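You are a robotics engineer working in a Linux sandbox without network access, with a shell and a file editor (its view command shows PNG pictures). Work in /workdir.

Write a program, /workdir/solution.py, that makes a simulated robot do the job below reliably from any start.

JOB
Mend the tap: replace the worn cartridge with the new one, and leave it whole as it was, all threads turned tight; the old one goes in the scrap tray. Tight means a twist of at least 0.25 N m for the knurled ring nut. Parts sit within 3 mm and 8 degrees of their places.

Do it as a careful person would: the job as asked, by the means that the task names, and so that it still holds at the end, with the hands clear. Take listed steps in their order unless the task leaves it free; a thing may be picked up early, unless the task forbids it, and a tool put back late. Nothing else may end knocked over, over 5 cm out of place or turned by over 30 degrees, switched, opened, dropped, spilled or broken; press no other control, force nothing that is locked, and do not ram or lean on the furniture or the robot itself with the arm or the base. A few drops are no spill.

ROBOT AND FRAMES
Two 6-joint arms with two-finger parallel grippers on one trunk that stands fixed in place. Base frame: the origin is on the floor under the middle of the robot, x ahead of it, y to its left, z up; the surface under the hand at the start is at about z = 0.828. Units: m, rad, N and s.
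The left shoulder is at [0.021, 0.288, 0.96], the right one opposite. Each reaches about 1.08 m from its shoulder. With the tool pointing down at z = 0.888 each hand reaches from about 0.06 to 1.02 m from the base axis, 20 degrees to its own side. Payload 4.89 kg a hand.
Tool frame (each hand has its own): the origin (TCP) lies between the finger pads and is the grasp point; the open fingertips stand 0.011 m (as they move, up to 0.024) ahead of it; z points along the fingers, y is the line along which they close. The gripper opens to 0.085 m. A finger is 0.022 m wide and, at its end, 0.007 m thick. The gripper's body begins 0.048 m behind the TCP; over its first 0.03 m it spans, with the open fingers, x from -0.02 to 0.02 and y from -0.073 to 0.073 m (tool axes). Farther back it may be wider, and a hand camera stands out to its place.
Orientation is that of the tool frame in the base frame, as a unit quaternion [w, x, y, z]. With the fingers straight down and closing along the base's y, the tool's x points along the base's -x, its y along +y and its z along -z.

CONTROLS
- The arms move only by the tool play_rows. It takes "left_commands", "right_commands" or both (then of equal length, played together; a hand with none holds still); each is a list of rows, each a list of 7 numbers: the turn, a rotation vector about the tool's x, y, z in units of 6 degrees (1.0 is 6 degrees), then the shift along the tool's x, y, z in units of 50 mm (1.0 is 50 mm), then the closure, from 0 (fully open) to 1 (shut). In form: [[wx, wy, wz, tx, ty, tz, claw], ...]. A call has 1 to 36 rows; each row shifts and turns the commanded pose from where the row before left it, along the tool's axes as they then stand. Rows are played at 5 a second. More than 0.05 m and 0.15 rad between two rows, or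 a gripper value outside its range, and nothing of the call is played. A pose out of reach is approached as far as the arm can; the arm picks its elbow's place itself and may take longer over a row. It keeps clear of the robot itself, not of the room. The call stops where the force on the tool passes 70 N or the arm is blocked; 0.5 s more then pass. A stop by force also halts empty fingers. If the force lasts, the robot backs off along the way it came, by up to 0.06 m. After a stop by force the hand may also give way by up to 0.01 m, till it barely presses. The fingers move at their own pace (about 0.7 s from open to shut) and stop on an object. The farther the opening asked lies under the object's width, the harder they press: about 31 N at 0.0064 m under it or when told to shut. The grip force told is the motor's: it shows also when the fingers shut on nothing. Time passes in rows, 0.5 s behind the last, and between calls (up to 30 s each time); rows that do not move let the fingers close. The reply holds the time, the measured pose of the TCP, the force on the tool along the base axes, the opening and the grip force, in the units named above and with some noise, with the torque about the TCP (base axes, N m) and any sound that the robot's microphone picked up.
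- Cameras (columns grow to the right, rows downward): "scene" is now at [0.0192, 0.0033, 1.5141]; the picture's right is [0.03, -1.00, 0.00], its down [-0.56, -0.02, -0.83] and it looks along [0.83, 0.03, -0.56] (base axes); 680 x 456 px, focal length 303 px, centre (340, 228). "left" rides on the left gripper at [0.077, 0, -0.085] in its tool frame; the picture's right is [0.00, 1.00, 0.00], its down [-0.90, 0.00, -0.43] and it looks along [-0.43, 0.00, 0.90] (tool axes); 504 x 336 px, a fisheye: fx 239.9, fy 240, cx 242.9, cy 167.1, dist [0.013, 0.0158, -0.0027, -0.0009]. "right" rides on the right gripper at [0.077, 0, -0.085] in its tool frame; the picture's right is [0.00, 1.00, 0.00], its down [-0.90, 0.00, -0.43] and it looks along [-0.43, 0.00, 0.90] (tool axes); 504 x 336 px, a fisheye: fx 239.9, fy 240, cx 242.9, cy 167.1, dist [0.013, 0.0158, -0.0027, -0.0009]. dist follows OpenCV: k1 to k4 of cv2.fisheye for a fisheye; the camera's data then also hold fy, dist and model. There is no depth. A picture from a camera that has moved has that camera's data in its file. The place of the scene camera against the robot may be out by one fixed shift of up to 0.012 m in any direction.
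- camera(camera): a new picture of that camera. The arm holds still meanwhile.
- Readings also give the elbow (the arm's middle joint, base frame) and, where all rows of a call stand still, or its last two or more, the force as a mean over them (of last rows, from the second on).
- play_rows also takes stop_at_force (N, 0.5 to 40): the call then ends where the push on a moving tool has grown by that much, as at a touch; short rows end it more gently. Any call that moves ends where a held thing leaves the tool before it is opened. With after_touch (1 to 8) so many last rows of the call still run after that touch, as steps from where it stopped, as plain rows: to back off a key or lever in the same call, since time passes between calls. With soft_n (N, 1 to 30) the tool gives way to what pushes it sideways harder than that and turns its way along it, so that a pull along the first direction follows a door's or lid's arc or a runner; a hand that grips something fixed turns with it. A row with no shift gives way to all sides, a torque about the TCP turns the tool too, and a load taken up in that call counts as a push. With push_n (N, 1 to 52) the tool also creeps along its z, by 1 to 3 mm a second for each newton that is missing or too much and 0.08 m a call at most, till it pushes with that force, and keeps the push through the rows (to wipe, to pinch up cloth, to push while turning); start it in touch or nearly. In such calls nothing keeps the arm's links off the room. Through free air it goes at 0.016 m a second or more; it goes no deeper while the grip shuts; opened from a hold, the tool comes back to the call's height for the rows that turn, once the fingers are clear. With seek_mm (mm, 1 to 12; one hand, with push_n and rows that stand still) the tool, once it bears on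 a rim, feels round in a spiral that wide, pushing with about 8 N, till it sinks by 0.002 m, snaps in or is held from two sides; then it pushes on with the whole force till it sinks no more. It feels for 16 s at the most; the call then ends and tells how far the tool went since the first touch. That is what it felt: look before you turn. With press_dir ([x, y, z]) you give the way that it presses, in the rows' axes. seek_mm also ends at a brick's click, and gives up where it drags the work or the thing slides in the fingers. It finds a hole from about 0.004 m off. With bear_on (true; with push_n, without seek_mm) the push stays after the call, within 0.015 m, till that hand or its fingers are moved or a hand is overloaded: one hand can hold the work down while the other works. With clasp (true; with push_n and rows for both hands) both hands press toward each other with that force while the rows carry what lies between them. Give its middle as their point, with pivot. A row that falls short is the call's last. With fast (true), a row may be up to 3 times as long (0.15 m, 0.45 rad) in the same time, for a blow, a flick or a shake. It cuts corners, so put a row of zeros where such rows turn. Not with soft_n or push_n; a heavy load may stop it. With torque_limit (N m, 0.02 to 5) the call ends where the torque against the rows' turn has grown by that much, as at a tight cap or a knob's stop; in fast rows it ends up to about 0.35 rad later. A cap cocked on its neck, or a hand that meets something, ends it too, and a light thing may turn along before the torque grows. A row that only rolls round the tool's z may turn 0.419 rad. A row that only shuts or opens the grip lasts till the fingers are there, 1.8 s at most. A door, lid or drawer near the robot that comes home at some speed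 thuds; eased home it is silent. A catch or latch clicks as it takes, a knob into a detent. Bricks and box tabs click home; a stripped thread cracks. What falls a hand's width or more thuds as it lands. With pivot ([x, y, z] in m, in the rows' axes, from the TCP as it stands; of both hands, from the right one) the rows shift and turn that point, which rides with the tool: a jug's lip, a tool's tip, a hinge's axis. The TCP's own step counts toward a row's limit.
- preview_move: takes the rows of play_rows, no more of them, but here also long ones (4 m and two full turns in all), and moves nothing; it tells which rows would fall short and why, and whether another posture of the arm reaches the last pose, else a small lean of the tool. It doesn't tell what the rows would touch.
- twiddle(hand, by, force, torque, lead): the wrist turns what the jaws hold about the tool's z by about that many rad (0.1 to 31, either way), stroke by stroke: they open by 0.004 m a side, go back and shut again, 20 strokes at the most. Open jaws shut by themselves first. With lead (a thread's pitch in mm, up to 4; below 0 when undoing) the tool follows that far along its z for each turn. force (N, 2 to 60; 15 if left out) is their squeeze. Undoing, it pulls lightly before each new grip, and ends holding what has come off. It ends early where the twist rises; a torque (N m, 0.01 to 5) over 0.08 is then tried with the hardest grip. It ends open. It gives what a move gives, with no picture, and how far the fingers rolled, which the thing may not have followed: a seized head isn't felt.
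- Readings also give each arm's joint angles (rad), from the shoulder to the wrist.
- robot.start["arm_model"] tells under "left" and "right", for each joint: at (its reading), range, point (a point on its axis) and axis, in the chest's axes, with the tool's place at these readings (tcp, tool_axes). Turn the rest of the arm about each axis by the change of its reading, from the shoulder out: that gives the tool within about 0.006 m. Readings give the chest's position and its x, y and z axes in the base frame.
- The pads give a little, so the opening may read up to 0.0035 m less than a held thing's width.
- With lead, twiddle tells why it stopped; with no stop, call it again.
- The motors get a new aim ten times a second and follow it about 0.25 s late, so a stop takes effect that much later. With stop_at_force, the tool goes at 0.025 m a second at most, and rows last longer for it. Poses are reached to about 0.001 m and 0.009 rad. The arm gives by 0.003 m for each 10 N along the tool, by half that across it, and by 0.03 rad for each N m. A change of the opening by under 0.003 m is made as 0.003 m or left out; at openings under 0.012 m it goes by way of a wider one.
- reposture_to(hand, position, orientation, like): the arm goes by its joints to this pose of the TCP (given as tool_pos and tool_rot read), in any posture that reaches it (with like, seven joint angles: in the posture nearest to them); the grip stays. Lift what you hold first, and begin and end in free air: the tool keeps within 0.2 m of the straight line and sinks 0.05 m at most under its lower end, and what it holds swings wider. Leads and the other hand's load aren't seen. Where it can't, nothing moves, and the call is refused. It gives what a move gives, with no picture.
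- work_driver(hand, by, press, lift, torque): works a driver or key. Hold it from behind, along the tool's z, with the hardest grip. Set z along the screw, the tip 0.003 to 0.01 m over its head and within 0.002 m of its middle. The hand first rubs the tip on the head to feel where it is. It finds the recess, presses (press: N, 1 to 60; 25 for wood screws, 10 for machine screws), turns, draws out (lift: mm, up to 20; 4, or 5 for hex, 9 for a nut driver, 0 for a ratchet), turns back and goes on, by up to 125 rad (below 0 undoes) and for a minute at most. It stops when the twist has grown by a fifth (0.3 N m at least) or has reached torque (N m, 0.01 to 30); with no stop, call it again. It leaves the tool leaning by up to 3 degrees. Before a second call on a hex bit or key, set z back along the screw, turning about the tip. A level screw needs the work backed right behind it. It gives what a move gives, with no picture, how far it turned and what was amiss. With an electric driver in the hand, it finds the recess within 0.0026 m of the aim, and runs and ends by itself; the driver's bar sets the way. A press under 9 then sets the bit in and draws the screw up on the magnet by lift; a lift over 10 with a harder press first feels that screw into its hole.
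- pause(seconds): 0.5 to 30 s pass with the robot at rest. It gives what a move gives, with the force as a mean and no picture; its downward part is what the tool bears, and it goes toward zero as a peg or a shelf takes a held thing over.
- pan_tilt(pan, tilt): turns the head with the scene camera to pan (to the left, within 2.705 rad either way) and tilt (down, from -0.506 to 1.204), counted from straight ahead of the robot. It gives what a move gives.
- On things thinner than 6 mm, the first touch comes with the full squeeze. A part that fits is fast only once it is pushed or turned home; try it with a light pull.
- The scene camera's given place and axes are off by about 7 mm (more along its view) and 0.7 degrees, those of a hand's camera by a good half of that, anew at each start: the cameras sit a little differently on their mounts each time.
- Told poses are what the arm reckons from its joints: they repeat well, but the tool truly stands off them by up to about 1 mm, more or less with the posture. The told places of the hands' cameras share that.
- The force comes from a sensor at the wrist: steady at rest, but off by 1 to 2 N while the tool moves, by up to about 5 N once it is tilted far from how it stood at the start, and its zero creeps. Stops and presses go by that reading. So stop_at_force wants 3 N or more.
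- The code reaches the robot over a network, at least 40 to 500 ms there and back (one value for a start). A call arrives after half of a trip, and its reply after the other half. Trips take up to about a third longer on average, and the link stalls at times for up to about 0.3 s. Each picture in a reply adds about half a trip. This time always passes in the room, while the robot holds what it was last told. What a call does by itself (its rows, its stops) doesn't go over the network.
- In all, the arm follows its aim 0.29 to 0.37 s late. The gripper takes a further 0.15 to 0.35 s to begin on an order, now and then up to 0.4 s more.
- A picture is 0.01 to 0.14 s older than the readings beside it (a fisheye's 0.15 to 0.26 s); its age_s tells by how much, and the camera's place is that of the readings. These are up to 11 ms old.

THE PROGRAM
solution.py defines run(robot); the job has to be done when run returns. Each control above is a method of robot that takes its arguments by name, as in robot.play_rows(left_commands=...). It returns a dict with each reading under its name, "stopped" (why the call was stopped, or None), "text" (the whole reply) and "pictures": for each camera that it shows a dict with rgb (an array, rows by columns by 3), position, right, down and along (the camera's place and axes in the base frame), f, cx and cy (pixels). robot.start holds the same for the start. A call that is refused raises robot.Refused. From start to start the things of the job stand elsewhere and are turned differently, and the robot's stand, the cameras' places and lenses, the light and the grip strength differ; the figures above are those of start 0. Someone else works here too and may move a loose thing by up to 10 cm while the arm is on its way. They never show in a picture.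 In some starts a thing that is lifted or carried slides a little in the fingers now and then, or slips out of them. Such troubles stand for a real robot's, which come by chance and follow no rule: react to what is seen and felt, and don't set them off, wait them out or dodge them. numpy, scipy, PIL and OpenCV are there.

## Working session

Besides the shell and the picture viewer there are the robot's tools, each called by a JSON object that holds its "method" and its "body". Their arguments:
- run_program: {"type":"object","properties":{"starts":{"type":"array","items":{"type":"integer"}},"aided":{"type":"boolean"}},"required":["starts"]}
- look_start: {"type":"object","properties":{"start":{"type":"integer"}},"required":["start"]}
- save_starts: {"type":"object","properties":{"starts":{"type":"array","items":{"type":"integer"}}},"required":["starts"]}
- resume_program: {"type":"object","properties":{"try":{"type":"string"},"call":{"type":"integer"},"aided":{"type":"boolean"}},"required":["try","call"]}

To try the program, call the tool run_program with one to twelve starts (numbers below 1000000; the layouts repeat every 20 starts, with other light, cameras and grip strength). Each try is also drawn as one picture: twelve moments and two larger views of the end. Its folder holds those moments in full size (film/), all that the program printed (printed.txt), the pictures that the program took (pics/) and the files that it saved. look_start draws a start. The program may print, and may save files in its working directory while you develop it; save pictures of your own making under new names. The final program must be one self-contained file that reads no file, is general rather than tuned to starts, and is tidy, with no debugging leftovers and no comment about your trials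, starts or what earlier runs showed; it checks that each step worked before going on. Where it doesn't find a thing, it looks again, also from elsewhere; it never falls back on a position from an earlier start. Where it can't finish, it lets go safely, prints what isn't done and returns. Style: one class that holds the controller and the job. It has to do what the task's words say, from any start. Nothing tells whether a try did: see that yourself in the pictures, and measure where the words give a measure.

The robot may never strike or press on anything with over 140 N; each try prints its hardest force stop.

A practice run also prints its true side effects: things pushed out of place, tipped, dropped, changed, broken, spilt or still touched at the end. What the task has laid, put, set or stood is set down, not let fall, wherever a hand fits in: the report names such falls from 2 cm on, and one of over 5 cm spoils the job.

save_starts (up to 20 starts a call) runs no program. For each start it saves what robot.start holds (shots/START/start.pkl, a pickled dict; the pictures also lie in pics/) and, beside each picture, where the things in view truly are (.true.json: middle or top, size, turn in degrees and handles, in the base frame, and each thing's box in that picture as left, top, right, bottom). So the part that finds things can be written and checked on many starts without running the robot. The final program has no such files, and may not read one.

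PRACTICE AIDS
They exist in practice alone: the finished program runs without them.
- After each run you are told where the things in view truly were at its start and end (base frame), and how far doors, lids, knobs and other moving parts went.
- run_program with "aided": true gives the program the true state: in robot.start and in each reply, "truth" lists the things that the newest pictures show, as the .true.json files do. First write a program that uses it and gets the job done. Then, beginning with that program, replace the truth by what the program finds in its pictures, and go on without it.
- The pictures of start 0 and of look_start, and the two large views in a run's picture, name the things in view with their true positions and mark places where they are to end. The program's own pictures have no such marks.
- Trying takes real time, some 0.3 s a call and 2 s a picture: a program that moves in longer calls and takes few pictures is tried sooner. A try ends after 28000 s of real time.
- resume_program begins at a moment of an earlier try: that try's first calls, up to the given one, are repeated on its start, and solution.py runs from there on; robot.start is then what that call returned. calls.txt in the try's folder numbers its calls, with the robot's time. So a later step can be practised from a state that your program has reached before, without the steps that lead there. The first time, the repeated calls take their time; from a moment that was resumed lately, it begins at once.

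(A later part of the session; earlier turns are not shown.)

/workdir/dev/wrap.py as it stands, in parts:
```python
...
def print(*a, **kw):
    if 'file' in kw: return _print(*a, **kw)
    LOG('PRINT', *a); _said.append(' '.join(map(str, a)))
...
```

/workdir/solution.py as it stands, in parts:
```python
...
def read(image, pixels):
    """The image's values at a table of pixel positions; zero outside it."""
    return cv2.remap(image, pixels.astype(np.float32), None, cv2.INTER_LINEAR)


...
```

{"method": "run_program", "body": {"starts": [3000,3001,3002,3003,3004,3005,3006,3007,3008,3009]}}

```text
start 3000: the program ran to its end; ended at 762 s after 329 calls; force stops 0; side effects: none; picture: runs/053_start3000/film.png
truly, at the start (base frame, m): spare mixer tap middle [0.641, -0.061, 0.895], turned -92.0 degrees; new cartridge middle [0.626, 0.15, 0.868], turned 168.0 degrees; cover dome middle [0.672, -0.062, 0.964], turned -92.0 degrees; tap lever middle [0.639, -0.06, 0.999], turned -92.0 degrees; scrap tray top [0.573, -0.257, 0.832], turned -104.0 degrees; scrap tray middle [0.573, -0.257, 0.843], turned -104.0 degrees; tap parts tray middle [0.621, 0.235, 0.834], turned -82.0 degrees
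truly, at the end (base frame, m): spare mixer tap middle [0.641, -0.061, 0.895], turned -92.0 degrees; cover dome middle [0.672, -0.062, 0.964], turned -92.0 degrees; tap lever middle [0.639, -0.061, 0.999], turned -92.0 degrees; worn cartridge middle [0.573, -0.256, 0.868], turned -105.0 degrees; scrap tray top [0.573, -0.257, 0.832], turned -104.0 degrees
truly, parts that move: battery tester test button slides from 0 (shut) to 3 (open) mm: -0 at the start, -0 to -0 on the way, -0 at the end; scent diffuser mist button slides from 0 (shut) to 3 (open) mm: -0 at the start, -0 to -0 on the way, -0 at the end; ultraviolet box lid turns from 0 (shut) to 100 (open) degrees: -0 at the start, -0 to -0 on the way, -0 at the end; top right bench drawer slides from 0 (shut) to 380 (open) mm: 0 at the start, 0 to 0 on the way, 0 at the end; top centre bench drawer slides from 0 (shut) to 380 (open) mm: 0 at the start, 0 to 0 on the way, 0 at the end; wax warmer heat dial turns from 0 (shut) to 180 (open) degrees: 0 at the start, 0 to 0 on the way, 0 at the end; middle centre bench drawer slides from 0 (shut) to 380 (open) mm: 0 at the start, 0 to 0 on the way, 0 at the end
The ring nut is tight at 0.47 N m.
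The tap is mended.

start 3001: the program ran to its end; ended at 709 s after 358 calls; force stops 0; side effects: none; picture: runs/053_start3001/film.png
truly, at the start (base frame, m): spare mixer tap middle [0.739, 0.056, 0.895], turned -65.0 degrees; new cartridge middle [0.748, 0.244, 0.868], turned -97.0 degrees; cover dome middle [0.766, 0.069, 0.964], turned -65.0 degrees; tap lever middle [0.737, 0.055, 0.999], turned -65.0 degrees; scrap tray top [0.757, -0.202, 0.832], turned -68.0 degrees; scrap tray middle [0.757, -0.202, 0.843], turned -68.0 degrees; tap parts tray middle [0.694, 0.322, 0.834], turned -93.0 degrees
truly, at the end (base frame, m): spare mixer tap middle [0.739, 0.056, 0.895], turned -65.0 degrees; cover dome middle [0.767, 0.069, 0.964], turned -68.0 degrees; tap lever middle [0.737, 0.055, 0.999], turned -65.0 degrees; worn cartridge middle [0.759, -0.202, 0.868], turned -68.0 degrees; scrap tray top [0.757, -0.202, 0.832], turned -68.0 degrees
truly, parts that move: battery tester test button slides from 0 (shut) to 3 (open) mm: -0 at the start, -0 to -0 on the way, -0 at the end; scent diffuser mist button slides from 0 (shut) to 3 (open) mm: -0 at the start, -0 to -0 on the way, -0 at the end; ultraviolet box lid turns from 0 (shut) to 100 (open) degrees: -0 at the start, -0 to -0 on the way, -0 at the end; ultraviolet box start button slides from 0 (shut) to 3 (open) mm: -0 at the start, -0 to -0 on the way, -0 at the end; top centre bench drawer slides from 0 (shut) to 380 (open) mm: 0 at the start, 0 to 0 on the way, 0 at the end; ultrasonic cleaner start button slides from 0 (shut) to 3 (open) mm: -0 at the start, -0 to -0 on the way, -0 at the end; wax warmer heat dial turns from 0 (shut) to 180 (open) degrees: 0 at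 the start, 0 to 0 on the way, 0 at the end; middle centre bench drawer slides from 0 (shut) to 380 (open) mm: 0 at the start, 0 to 0 on the way, 0 at the end
Trouble while trying to screw the ring nut tight: the nut slipped out of the fingers
The ring nut is tight at 0.43 N m.
The tap is mended.

start 3002: the program ran to its end; ended at 664 s after 336 calls; force stops 0; side effects: none; picture: runs/053_start3002/film.png
truly, at the start (base frame, m): spare mixer tap middle [0.663, 0.047, 0.895], turned -113.0 degrees; new cartridge middle [0.692, 0.23, 0.868], turned -135.0 degrees; cover dome middle [0.692, 0.035, 0.964], turned -113.0 degrees; tap lever middle [0.662, 0.048, 0.999], turned -113.0 degrees; scrap tray top [0.666, -0.15, 0.832], turned -85.0 degrees; scrap tray middle [0.666, -0.15, 0.843], turned -85.0 degrees; tap parts tray middle [0.663, 0.31, 0.834], turned -90.0 degrees
truly, at the end (base frame, m): spare mixer tap middle [0.663, 0.047, 0.895], turned -113.0 degrees; cover dome middle [0.692, 0.035, 0.964], turned -113.0 degrees; tap lever middle [0.662, 0.048, 0.999], turned -113.0 degrees; worn cartridge middle [0.666, -0.147, 0.868], turned -115.0 degrees; scrap tray top [0.666, -0.15, 0.832], turned -85.0 degrees
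truly, parts that move: battery tester test button slides from 0 (shut) to 3 (open) mm: -0 at the start, -0 to -0 on the way, -0 at the end; ultraviolet box lid turns from 0 (shut) to 100 (open) degrees: -0 at the start, -0 to -0 on the way, -0 at the end; top centre bench drawer slides from 0 (shut) to 380 (open) mm: 0 at the start, 0 to 0 on the way, 0 at the end; wax warmer heat dial turns from 0 (shut) to 180 (open) degrees: 0 at the start, 0 to 0 on the way, 0 at the end; middle centre bench drawer slides from 0 (shut) to 380 (open) mm: 0 at the start, 0 to 0 on the way, 0 at the end; ultrasonic cleaner start button slides from 0 (shut) to 3 (open) mm: -0 at the start, -0 to -0 on the way, -0 at the end; top right bench drawer slides from 0 (shut) to 380 (open) mm: 0 at the start, 0 to 0 on the way, 0 at the end
The ring nut is tight at 0.44 N m.
The tap is mended.

start 3003: the program ran to its end; ended at 920 s after 429 calls; force stops 0; side effects: none; picture: runs/053_start3003/film.png
truly, at the start (base frame, m): spare mixer tap middle [0.596, 0.132, 0.895], turned -112.0 degrees; new cartridge middle [0.612, 0.32, 0.868], turned -76.0 degrees; cover dome middle [0.625, 0.12, 0.964], turned -112.0 degrees; tap lever middle [0.595, 0.133, 0.999], turned -112.0 degrees; scrap tray top [0.656, -0.117, 0.832], turned -86.0 degrees; tap parts tray middle [0.614, 0.39, 0.834], turned -90.0 degrees
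truly, at the end (base frame, m): spare mixer tap middle [0.597, 0.132, 0.895], turned -112.0 degrees; cover dome middle [0.625, 0.121, 0.964], turned -112.0 degrees; tap lever middle [0.595, 0.132, 0.999], turned -111.0 degrees; worn cartridge middle [0.656, -0.117, 0.868], turned -113.0 degrees; scrap tray top [0.656, -0.117, 0.832], turned -86.0 degrees
truly, parts that move: battery tester test button slides from 0 (shut) to 3 (open) mm: -0 at the start, -0 to -0 on the way, -0 at the end; ultraviolet box lid turns from 0 (shut) to 100 (open) degrees: -0 at the start, -0 to -0 on the way, -0 at the end; top centre bench drawer slides from 0 (shut) to 380 (open) mm: 0 at the start, 0 to 0 on the way, 0 at the end; wax warmer heat dial turns from 0 (shut) to 180 (open) degrees: 0 at the start, 0 to 0 on the way, 0 at the end; middle centre bench drawer slides from 0 (shut) to 380 (open) mm: 0 at the start, 0 to 0 on the way, 0 at the end; top right bench drawer slides from 0 (shut) to 380 (open) mm: 0 at the start, 0 to 0 on the way, 0 at the end; ultrasonic cleaner start button slides from 0 (shut) to 3 (open) mm: -0 at the start, -0 to -0 on the way, -0 at the end
Trouble while trying to put in the new cartridge: the new cartridge slipped out of the fingers
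The ring nut is tight at 0.46 N m.
The tap is mended.

start 3004: the program ran to its end; ended at 742 s after 349 calls; force stops 0; side effects: none; picture: runs/053_start3004/film.png
truly, at the start (base frame, m): spare mixer tap middle [0.559, 0.069, 0.895], turned -59.0 degrees; new cartridge middle [0.585, 0.251, 0.868], turned 61.0 degrees; cover dome middle [0.585, 0.085, 0.964], turned -59.0 degrees; tap lever middle [0.557, 0.068, 0.999], turned -59.0 degrees; scrap tray top [0.511, -0.137, 0.832], turned -99.0 degrees; tap parts tray middle [0.564, 0.34, 0.834], turned -90.0 degrees; scrap tray middle [0.511, -0.137, 0.843], turned -99.0 degrees; measuring jug middle [0.79, 0.37, 0.9], turned 110.0 degrees
truly, at the end (base frame, m): spare mixer tap middle [0.559, 0.069, 0.895], turned -59.0 degrees; cover dome middle [0.585, 0.085, 0.964], turned -59.0 degrees; tap lever middle [0.557, 0.069, 0.999], turned -60.0 degrees; worn cartridge middle [0.512, -0.139, 0.868], turned -69.0 degrees; scrap tray top [0.511, -0.137, 0.832], turned -99.0 degrees; mixer tap leaflet middle [0.561, 0.709, 0.961], turned -96.0 degrees
truly, parts that move: battery tester test button slides from 0 (shut) to 3 (open) mm: -0 at the start, -0 to -0 on the way, -0 at the end; top centre bench drawer slides from 0 (shut) to 380 (open) mm: 0 at the start, 0 to 0 on the way, 0 at the end; wax warmer heat dial turns from 0 (shut) to 180 (open) degrees: 0 at the start, 0 to 0 on the way, 0 at the end; middle centre bench drawer slides from 0 (shut) to 380 (open) mm: 0 at the start, 0 to 0 on the way, 0 at the end; top right bench drawer slides from 0 (shut) to 380 (open) mm: 0 at the start, 0 to 0 on the way, 0 at the end
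The ring nut is tight at 0.42 N m.
The tap is mended.

start 3005: the program ran to its end; ended at 650 s after 327 calls; force stops 0; side effects: none; picture: runs/053_start3005/film.png
truly, at the start (base frame, m): spare mixer tap middle [0.602, 0.007, 0.895], turned -111.0 degrees; new cartridge middle [0.556, 0.187, 0.868], turned 175.0 degrees; cover dome middle [0.631, -0.003, 0.964], turned -111.0 degrees; tap lever middle [0.6, 0.008, 0.999], turned -111.0 degrees; scrap tray top [0.529, -0.236, 0.832], turned -81.0 degrees; tap parts tray middle [0.564, 0.279, 0.834], turned -92.0 degrees; scrap tray middle [0.529, -0.236, 0.843], turned -81.0 degrees; measuring jug middle [0.79, 0.32, 0.9], turned 110.0 degrees; reading glasses middle [0.76, 0.1, 0.849], turned -78.0 degrees
truly, at the end (base frame, m): spare mixer tap middle [0.602, 0.007, 0.895], turned -111.0 degrees; cover dome middle [0.631, -0.003, 0.964], turned -111.0 degrees; tap lever middle [0.6, 0.008, 0.999], turned -110.0 degrees; worn cartridge middle [0.529, -0.236, 0.868], turned -112.0 degrees; scrap tray top [0.529, -0.236, 0.832], turned -81.0 degrees; mixer tap leaflet middle [0.572, 0.66, 0.961], turned -92.0 degrees
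truly, parts that move: battery tester test button slides from 0 (shut) to 3 (open) mm: -0 at the start, -0 to -0 on the way, -0 at the end; scent diffuser mist button slides from 0 (shut) to 3 (open) mm: -0 at the start, -0 to -0 on the way, -0 at the end; ultraviolet box lid turns from 0 (shut) to 100 (open) degrees: -0 at the start, -0 to -0 on the way, -0 at the end; ultraviolet box start button slides from 0 (shut) to 3 (open) mm: -0 at the start, -0 to -0 on the way, -0 at the end; top centre bench drawer slides from 0 (shut) to 380 (open) mm: 0 at the start, 0 to 0 on the way, 0 at the end; wax warmer heat dial turns from 0 (shut) to 180 (open) degrees: 0 at the start, 0 to 0 on the way, 0 at the end; middle centre bench drawer slides from 0 (shut) to 380 (open) mm: 0 at the start, 0 to 0 on the way, 0 at the end; top right bench drawer slides from 0 (shut) to 380 (open) mm: 0 at the start, 0 to 0 on the way, 0 at the end
The ring nut is tight at 0.44 N m.
The tap is mended.

start 3006: the program ran to its end; ended at 828 s after 396 calls; force stops 0; side effects: none; picture: runs/053_start3006/film.png
truly, at the start (base frame, m): spare mixer tap middle [0.6, 0.034, 0.895], turned -71.0 degrees; new cartridge middle [0.527, 0.221, 0.868], turned 68.0 degrees; cover dome middle [0.629, 0.044, 0.964], turned -71.0 degrees; tap lever middle [0.599, 0.033, 0.999], turned -71.0 degrees; scrap tray top [0.668, -0.175, 0.832], turned -82.0 degrees; scrap tray middle [0.668, -0.175, 0.843], turned -82.0 degrees; tap parts tray middle [0.598, 0.327, 0.834], turned -87.0 degrees; rechargeable battery middle [0.78, -0.15, 0.853], turned -80.0 degrees; battery tester test button middle [0.796, -0.234, 0.851], slid to -0.0 (shut 0.0, open 0.003); rechargeable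 battery middle [0.8, -0.115, 0.853], turned -80.0 degrees
truly, at the end (base frame, m): spare mixer tap middle [0.6, 0.034, 0.895], turned -71.0 degrees; cover dome middle [0.629, 0.044, 0.964], turned -64.0 degrees; tap lever middle [0.599, 0.033, 0.999], turned -71.0 degrees; worn cartridge middle [0.669, -0.175, 0.868], turned -82.0 degrees; scrap tray top [0.668, -0.175, 0.832], turned -82.0 degrees
truly, parts that move: battery tester test button slides from 0 (shut) to 3 (open) mm: -0 at the start, -0 to -0 on the way, -0 at the end; ultraviolet box lid turns from 0 (shut) to 100 (open) degrees: -0 at the start, -0 to -0 on the way, -0 at the end; top centre bench drawer slides from 0 (shut) to 380 (open) mm: 0 at the start, 0 to 0 on the way, 0 at the end; wax warmer heat dial turns from 0 (shut) to 180 (open) degrees: 0 at the start, 0 to 0 on the way, 0 at the end; middle centre bench drawer slides from 0 (shut) to 380 (open) mm: 0 at the start, 0 to 0 on the way, 0 at the end; ultrasonic cleaner start button slides from 0 (shut) to 3 (open) mm: -0 at the start, -0 to -0 on the way, -0 at the end; top right bench drawer slides from 0 (shut) to 380 (open) mm: 0 at the start, 0 to 0 on the way, 0 at the end; electric toothbrush power button slides from 0 (shut) to 3 (open) mm: -0 at the start, -0 to -0 on the way, -0 at the end
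Trouble while trying to take off the ring nut: the nut slipped out of the fingers
Trouble while trying to take off the ring nut: the nut does not come free
The ring nut is tight at 0.55 N m.
The tap is mended.

start 3007: the program ran to its end; ended at 696 s after 353 calls; force stops 0; side effects: none; picture: runs/053_start3007/film.png
truly, at the start (base frame, m): spare mixer tap middle [0.57, -0.034, 0.895], turned -89.0 degrees; new cartridge middle [0.537, 0.172, 0.868], turned 77.0 degrees; cover dome middle [0.601, -0.034, 0.964], turned -89.0 degrees; tap lever middle [0.568, -0.034, 0.999], turned -89.0 degrees; scrap tray top [0.523, -0.234, 0.832], turned -71.0 degrees; scrap tray middle [0.523, -0.234, 0.843], turned -71.0 degrees; rechargeable battery middle [0.68, -0.2, 0.853], turned -80.0 degrees; battery tester test button middle [0.696, -0.284, 0.851], slid to -0.0 (shut 0.0, open 0.003); tap parts tray middle [0.51, 0.276, 0.834], turned -96.0 degrees; rechargeable battery middle [0.7, -0.165, 0.853], turned -80.0 degrees; measuring jug middle [0.74, 0.32, 0.9], turned 110.0 degrees; battery tester middle [0.73, -0.28, 0.848], turned -84.0 degrees; reading glasses middle [0.71, 0.1, 0.849], turned -78.0 degrees; ultraviolet box lid middle [0.734, -0.48, 0.885], turned to -0.0 degrees (shut 0.0, open 100.0); silver ring middle [0.68, -0.04, 0.832], turned -90.0 degrees; ultraviolet box middle [0.716, -0.48, 0.853], turned -90.0 degrees
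truly, at the end (base frame, m): spare mixer tap middle [0.57, -0.034, 0.895], turned -89.0 degrees; cover dome middle [0.601, -0.034, 0.964], turned -90.0 degrees; tap lever middle [0.568, -0.034, 0.999], turned -90.0 degrees; worn cartridge middle [0.523, -0.234, 0.868], turned -101.0 degrees; scrap tray top [0.523, -0.234, 0.832], turned -71.0 degrees; mixer tap leaflet middle [0.531, 0.767, 0.961], turned -88.0 degrees
truly, parts that move: battery tester test button slides from 0 (shut) to 3 (open) mm: -0 at the start, -0 to -0 on the way, -0 at the end; ultraviolet box lid turns from 0 (shut) to 100 (open) degrees: -0 at the start, -0 to -0 on the way, -0 at the end; scent diffuser lid turns from 0 (shut) to 110 (open) degrees: -0 at the start, -0 to -0 on the way, -0 at the end; scent diffuser mist button slides from 0 (shut) to 3 (open) mm: -0 at the start, -0 to -0 on the way, -0 at the end; ultraviolet box start button slides from 0 (shut) to 3 (open) mm: -0 at the start, -0 to -0 on the way, -0 at the end; top centre bench drawer slides from 0 (shut) to 380 (open) mm: 0 at the start, 0 to 0 on the way, 0 at the end; wax warmer heat dial turns from 0 (shut) to 180 (open) degrees: 0 at the start, 0 to 0 on the way, 0 at the end; ultrasonic cleaner start button slides from 0 (shut) to 3 (open) mm: -0 at the start, -0 to -0 on the way, -0 at the end
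The ring nut is tight at 0.53 N m.
The tap is mended.

start 3008: the program ran to its end; ended at 713 s after 340 calls; force stops 0; side effects: none; picture: runs/053_start3008/film.png
truly, at the start (base frame, m): spare mixer tap middle [0.689, -0.102, 0.895], turned -101.0 degrees; new cartridge middle [0.693, 0.104, 0.868], turned 131.0 degrees; cover dome middle [0.719, -0.108, 0.964], turned -101.0 degrees; tap lever middle [0.687, -0.102, 0.999], turned -101.0 degrees; scrap tray top [0.714, -0.354, 0.832], turned -99.0 degrees; scrap tray middle [0.714, -0.354, 0.843], turned -99.0 degrees; rechargeable battery middle [0.83, -0.3, 0.853], turned -80.0 degrees; rechargeable battery middle [0.85, -0.265, 0.853], turned -80.0 degrees; battery tester test button middle [0.846, -0.384, 0.851], slid to -0.0 (shut 0.0, open 0.003)
truly, at the end (base frame, m): spare mixer tap middle [0.689, -0.102, 0.895], turned -101.0 degrees; cover dome middle [0.719, -0.108, 0.964], turned -97.0 degrees; tap lever middle [0.687, -0.102, 0.999], turned -101.0 degrees; worn cartridge middle [0.715, -0.352, 0.868], turned -99.0 degrees; scrap tray top [0.714, -0.354, 0.832], turned -99.0 degrees
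truly, parts that move: battery tester test button slides from 0 (shut) to 3 (open) mm: -0 at the start, -0 to -0 on the way, -0 at the end; scent diffuser mist button slides from 0 (shut) to 3 (open) mm: -0 at the start, -0 to -0 on the way, -0 at the end; ultraviolet box lid turns from 0 (shut) to 100 (open) degrees: -0 at the start, -0 to -0 on the way, -0 at the end; ultraviolet box start button slides from 0 (shut) to 3 (open) mm: -0 at the start, -0 to -0 on the way, -0 at the end; top centre bench drawer slides from 0 (shut) to 380 (open) mm: 0 at the start, 0 to 0 on the way, 0 at the end; wax warmer heat dial turns from 0 (shut) to 180 (open) degrees: 0 at the start, 0 to 0 on the way, 0 at the end; middle centre bench drawer slides from 0 (shut) to 380 (open) mm: 0 at the start, 0 to 0 on the way, 0 at the end; top right bench drawer slides from 0 (shut) to 380 (open) mm: 0 at the start, 0 to 0 on the way, 0 at the end
The ring nut is tight at 0.44 N m.
The tap is mended.

start 3009: the program ran to its end; ended at 1128 s after 465 calls; force stops 0; side effects: none; picture: runs/053_start3009/film.png
truly, at the start (base frame, m): spare mixer tap middle [0.527, 0.045, 0.895], turned -120.0 degrees; new cartridge middle [0.555, 0.212, 0.868], turned 61.0 degrees; cover dome middle [0.554, 0.03, 0.964], turned -120.0 degrees; tap lever middle [0.525, 0.046, 0.999], turned -120.0 degrees; scrap tray top [0.553, -0.192, 0.832], turned -100.0 degrees; measuring jug middle [0.74, 0.37, 0.9], turned 110.0 degrees; scrap tray middle [0.553, -0.192, 0.843], turned -100.0 degrees; battery tester test button middle [0.696, -0.234, 0.851], slid to -0.0 (shut 0.0, open 0.003); tap parts tray middle [0.507, 0.316, 0.834], turned -84.0 degrees; rechargeable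 battery middle [0.68, -0.15, 0.853], turned -80.0 degrees; reading glasses middle [0.71, 0.15, 0.849], turned -78.0 degrees; rechargeable battery middle [0.7, -0.115, 0.853], turned -80.0 degrees; battery tester middle [0.73, -0.23, 0.848], turned -84.0 degrees; ultraviolet box lid middle [0.734, -0.43, 0.885], turned to -0.0 degrees (shut 0.0, open 100.0); ultraviolet box middle [0.716, -0.43, 0.853], turned -90.0 degrees; brass bangle middle [0.815, 0.23, 0.832], turned -90.0 degrees
truly, at the end (base frame, m): spare mixer tap middle [0.527, 0.045, 0.895], turned -120.0 degrees; cover dome middle [0.553, 0.03, 0.964], turned -116.0 degrees; tap lever middle [0.525, 0.046, 0.999], turned -120.0 degrees; worn cartridge middle [0.552, -0.193, 0.868], turned -135.0 degrees; scrap tray top [0.553, -0.192, 0.832], turned -100.0 degrees; mixer tap leaflet middle [0.505, 0.701, 0.961], turned -88.0 degrees
truly, parts that move: battery tester test button slides from 0 (shut) to 3 (open) mm: -0 at the start, -0 to -0 on the way, -0 at the end; ultraviolet box lid turns from 0 (shut) to 100 (open) degrees: -0 at the start, -0 to -0 on the way, -0 at the end; ultraviolet box start button slides from 0 (shut) to 3 (open) mm: -0 at the start, -0 to -0 on the way, -0 at the end; top centre bench drawer slides from 0 (shut) to 380 (open) mm: 0 at the start, 0 to 0 on the way, 0 at the end; wax warmer heat dial turns from 0 (shut) to 180 (open) degrees: 0 at the start, 0 to 0 on the way, 0 at the end; ultrasonic cleaner start button slides from 0 (shut) to 3 (open) mm: -0 at the start, -0 to -0 on the way, -0 at the end; scent diffuser lid turns from 0 (shut) to 110 (open) degrees: -0 at the start, -0 to -0 on the way, -0 at the end; scent diffuser mist button slides from 0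 (shut) to 3 (open) mm: -0 at the start, -0 to -0 on the way, -0 at the end
Trouble while trying to take off the lever: the lever slipped out of the fingers
Trouble while trying to take off the lever: the fingers did not shut on the lever
The ring nut is tight at 0.42 N m.
The tap is mended.
```

```bash
cd /workdir && cmp solution.py /tmp/final_v14.py && echo same && wc -l solution.py && python3 -c "import ast;ast.parse(open('solution.py').read());print('ok')" && ls -d runs/053* && ls runs/053_start3006 | head -20
```

```text
same
1532 solution.py
ok
runs/053_start3000
runs/053_start3001
runs/053_start3002
runs/053_start3003
runs/053_start3004
runs/053_start3005
runs/053_start3006
runs/053_start3007
runs/053_start3008
runs/053_start3009
calls.txt
film
film.png
pics
printed.txt
solution.py
```

View /workdir/runs/053_start3006/film.png

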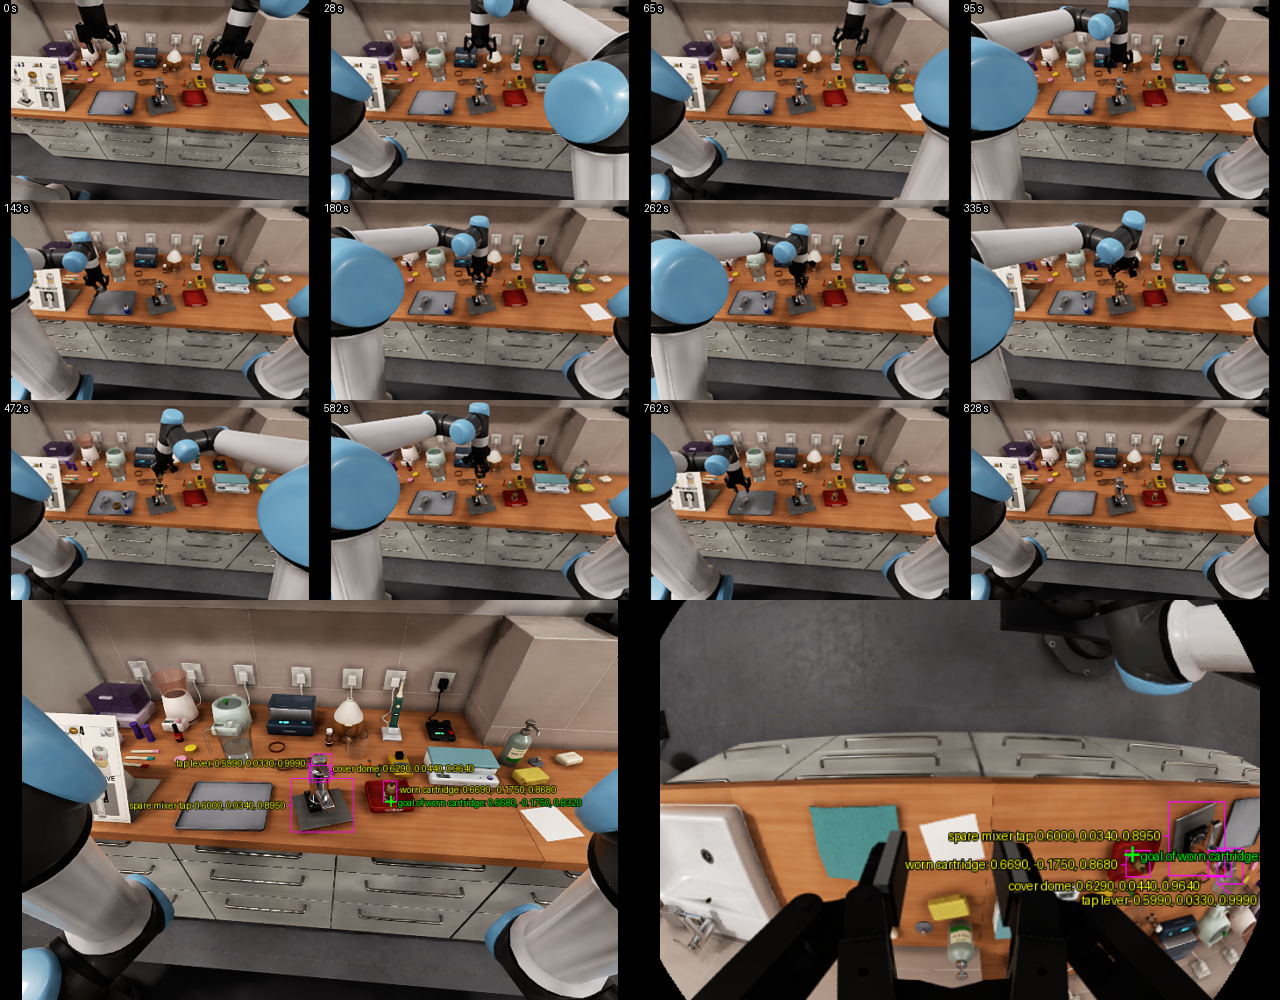

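```bash
cd /workdir && for d in runs/053_start300*; do cmp -s solution.py $d/solution.py && echo "== $d (same program)"; cat $d/printed.txt | cut -c1-160; done
```

```text
== runs/053_start3000 (same program)
The ring nut is tight at 0.47 N m.
The tap is mended.
== runs/053_start3001 (same program)
Trouble while trying to screw the ring nut tight: the nut slipped out of the fingers
The ring nut is tight at 0.43 N m.
The tap is mended.
== runs/053_start3002 (same program)
The ring nut is tight at 0.44 N m.
The tap is mended.
== runs/053_start3003 (same program)
Trouble while trying to put in the new cartridge: the new cartridge slipped out of the fingers
The ring nut is tight at 0.46 N m.
The tap is mended.
== runs/053_start3004 (same program)
The ring nut is tight at 0.42 N m.
The tap is mended.
== runs/053_start3005 (same program)
The ring nut is tight at 0.44 N m.
The tap is mended.
== runs/053_start3006 (same program)
Trouble while trying to take off the ring nut: the nut slipped out of the fingers
Trouble while trying to take off the ring nut: the nut does not come free
The ring nut is tight at 0.55 N m.
The tap is mended.
== runs/053_start3007 (same program)
The ring nut is tight at 0.53 N m.
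The tap is mended.
== runs/053_start3008 (same program)
The ring nut is tight at 0.44 N m.
The tap is mended.
== runs/053_start3009 (same program)
Trouble while trying to take off the lever: the lever slipped out of the fingers
Trouble while trying to take off the lever: the fingers did not shut on the lever
The ring nut is tight at 0.42 N m.
The tap is mended.
```

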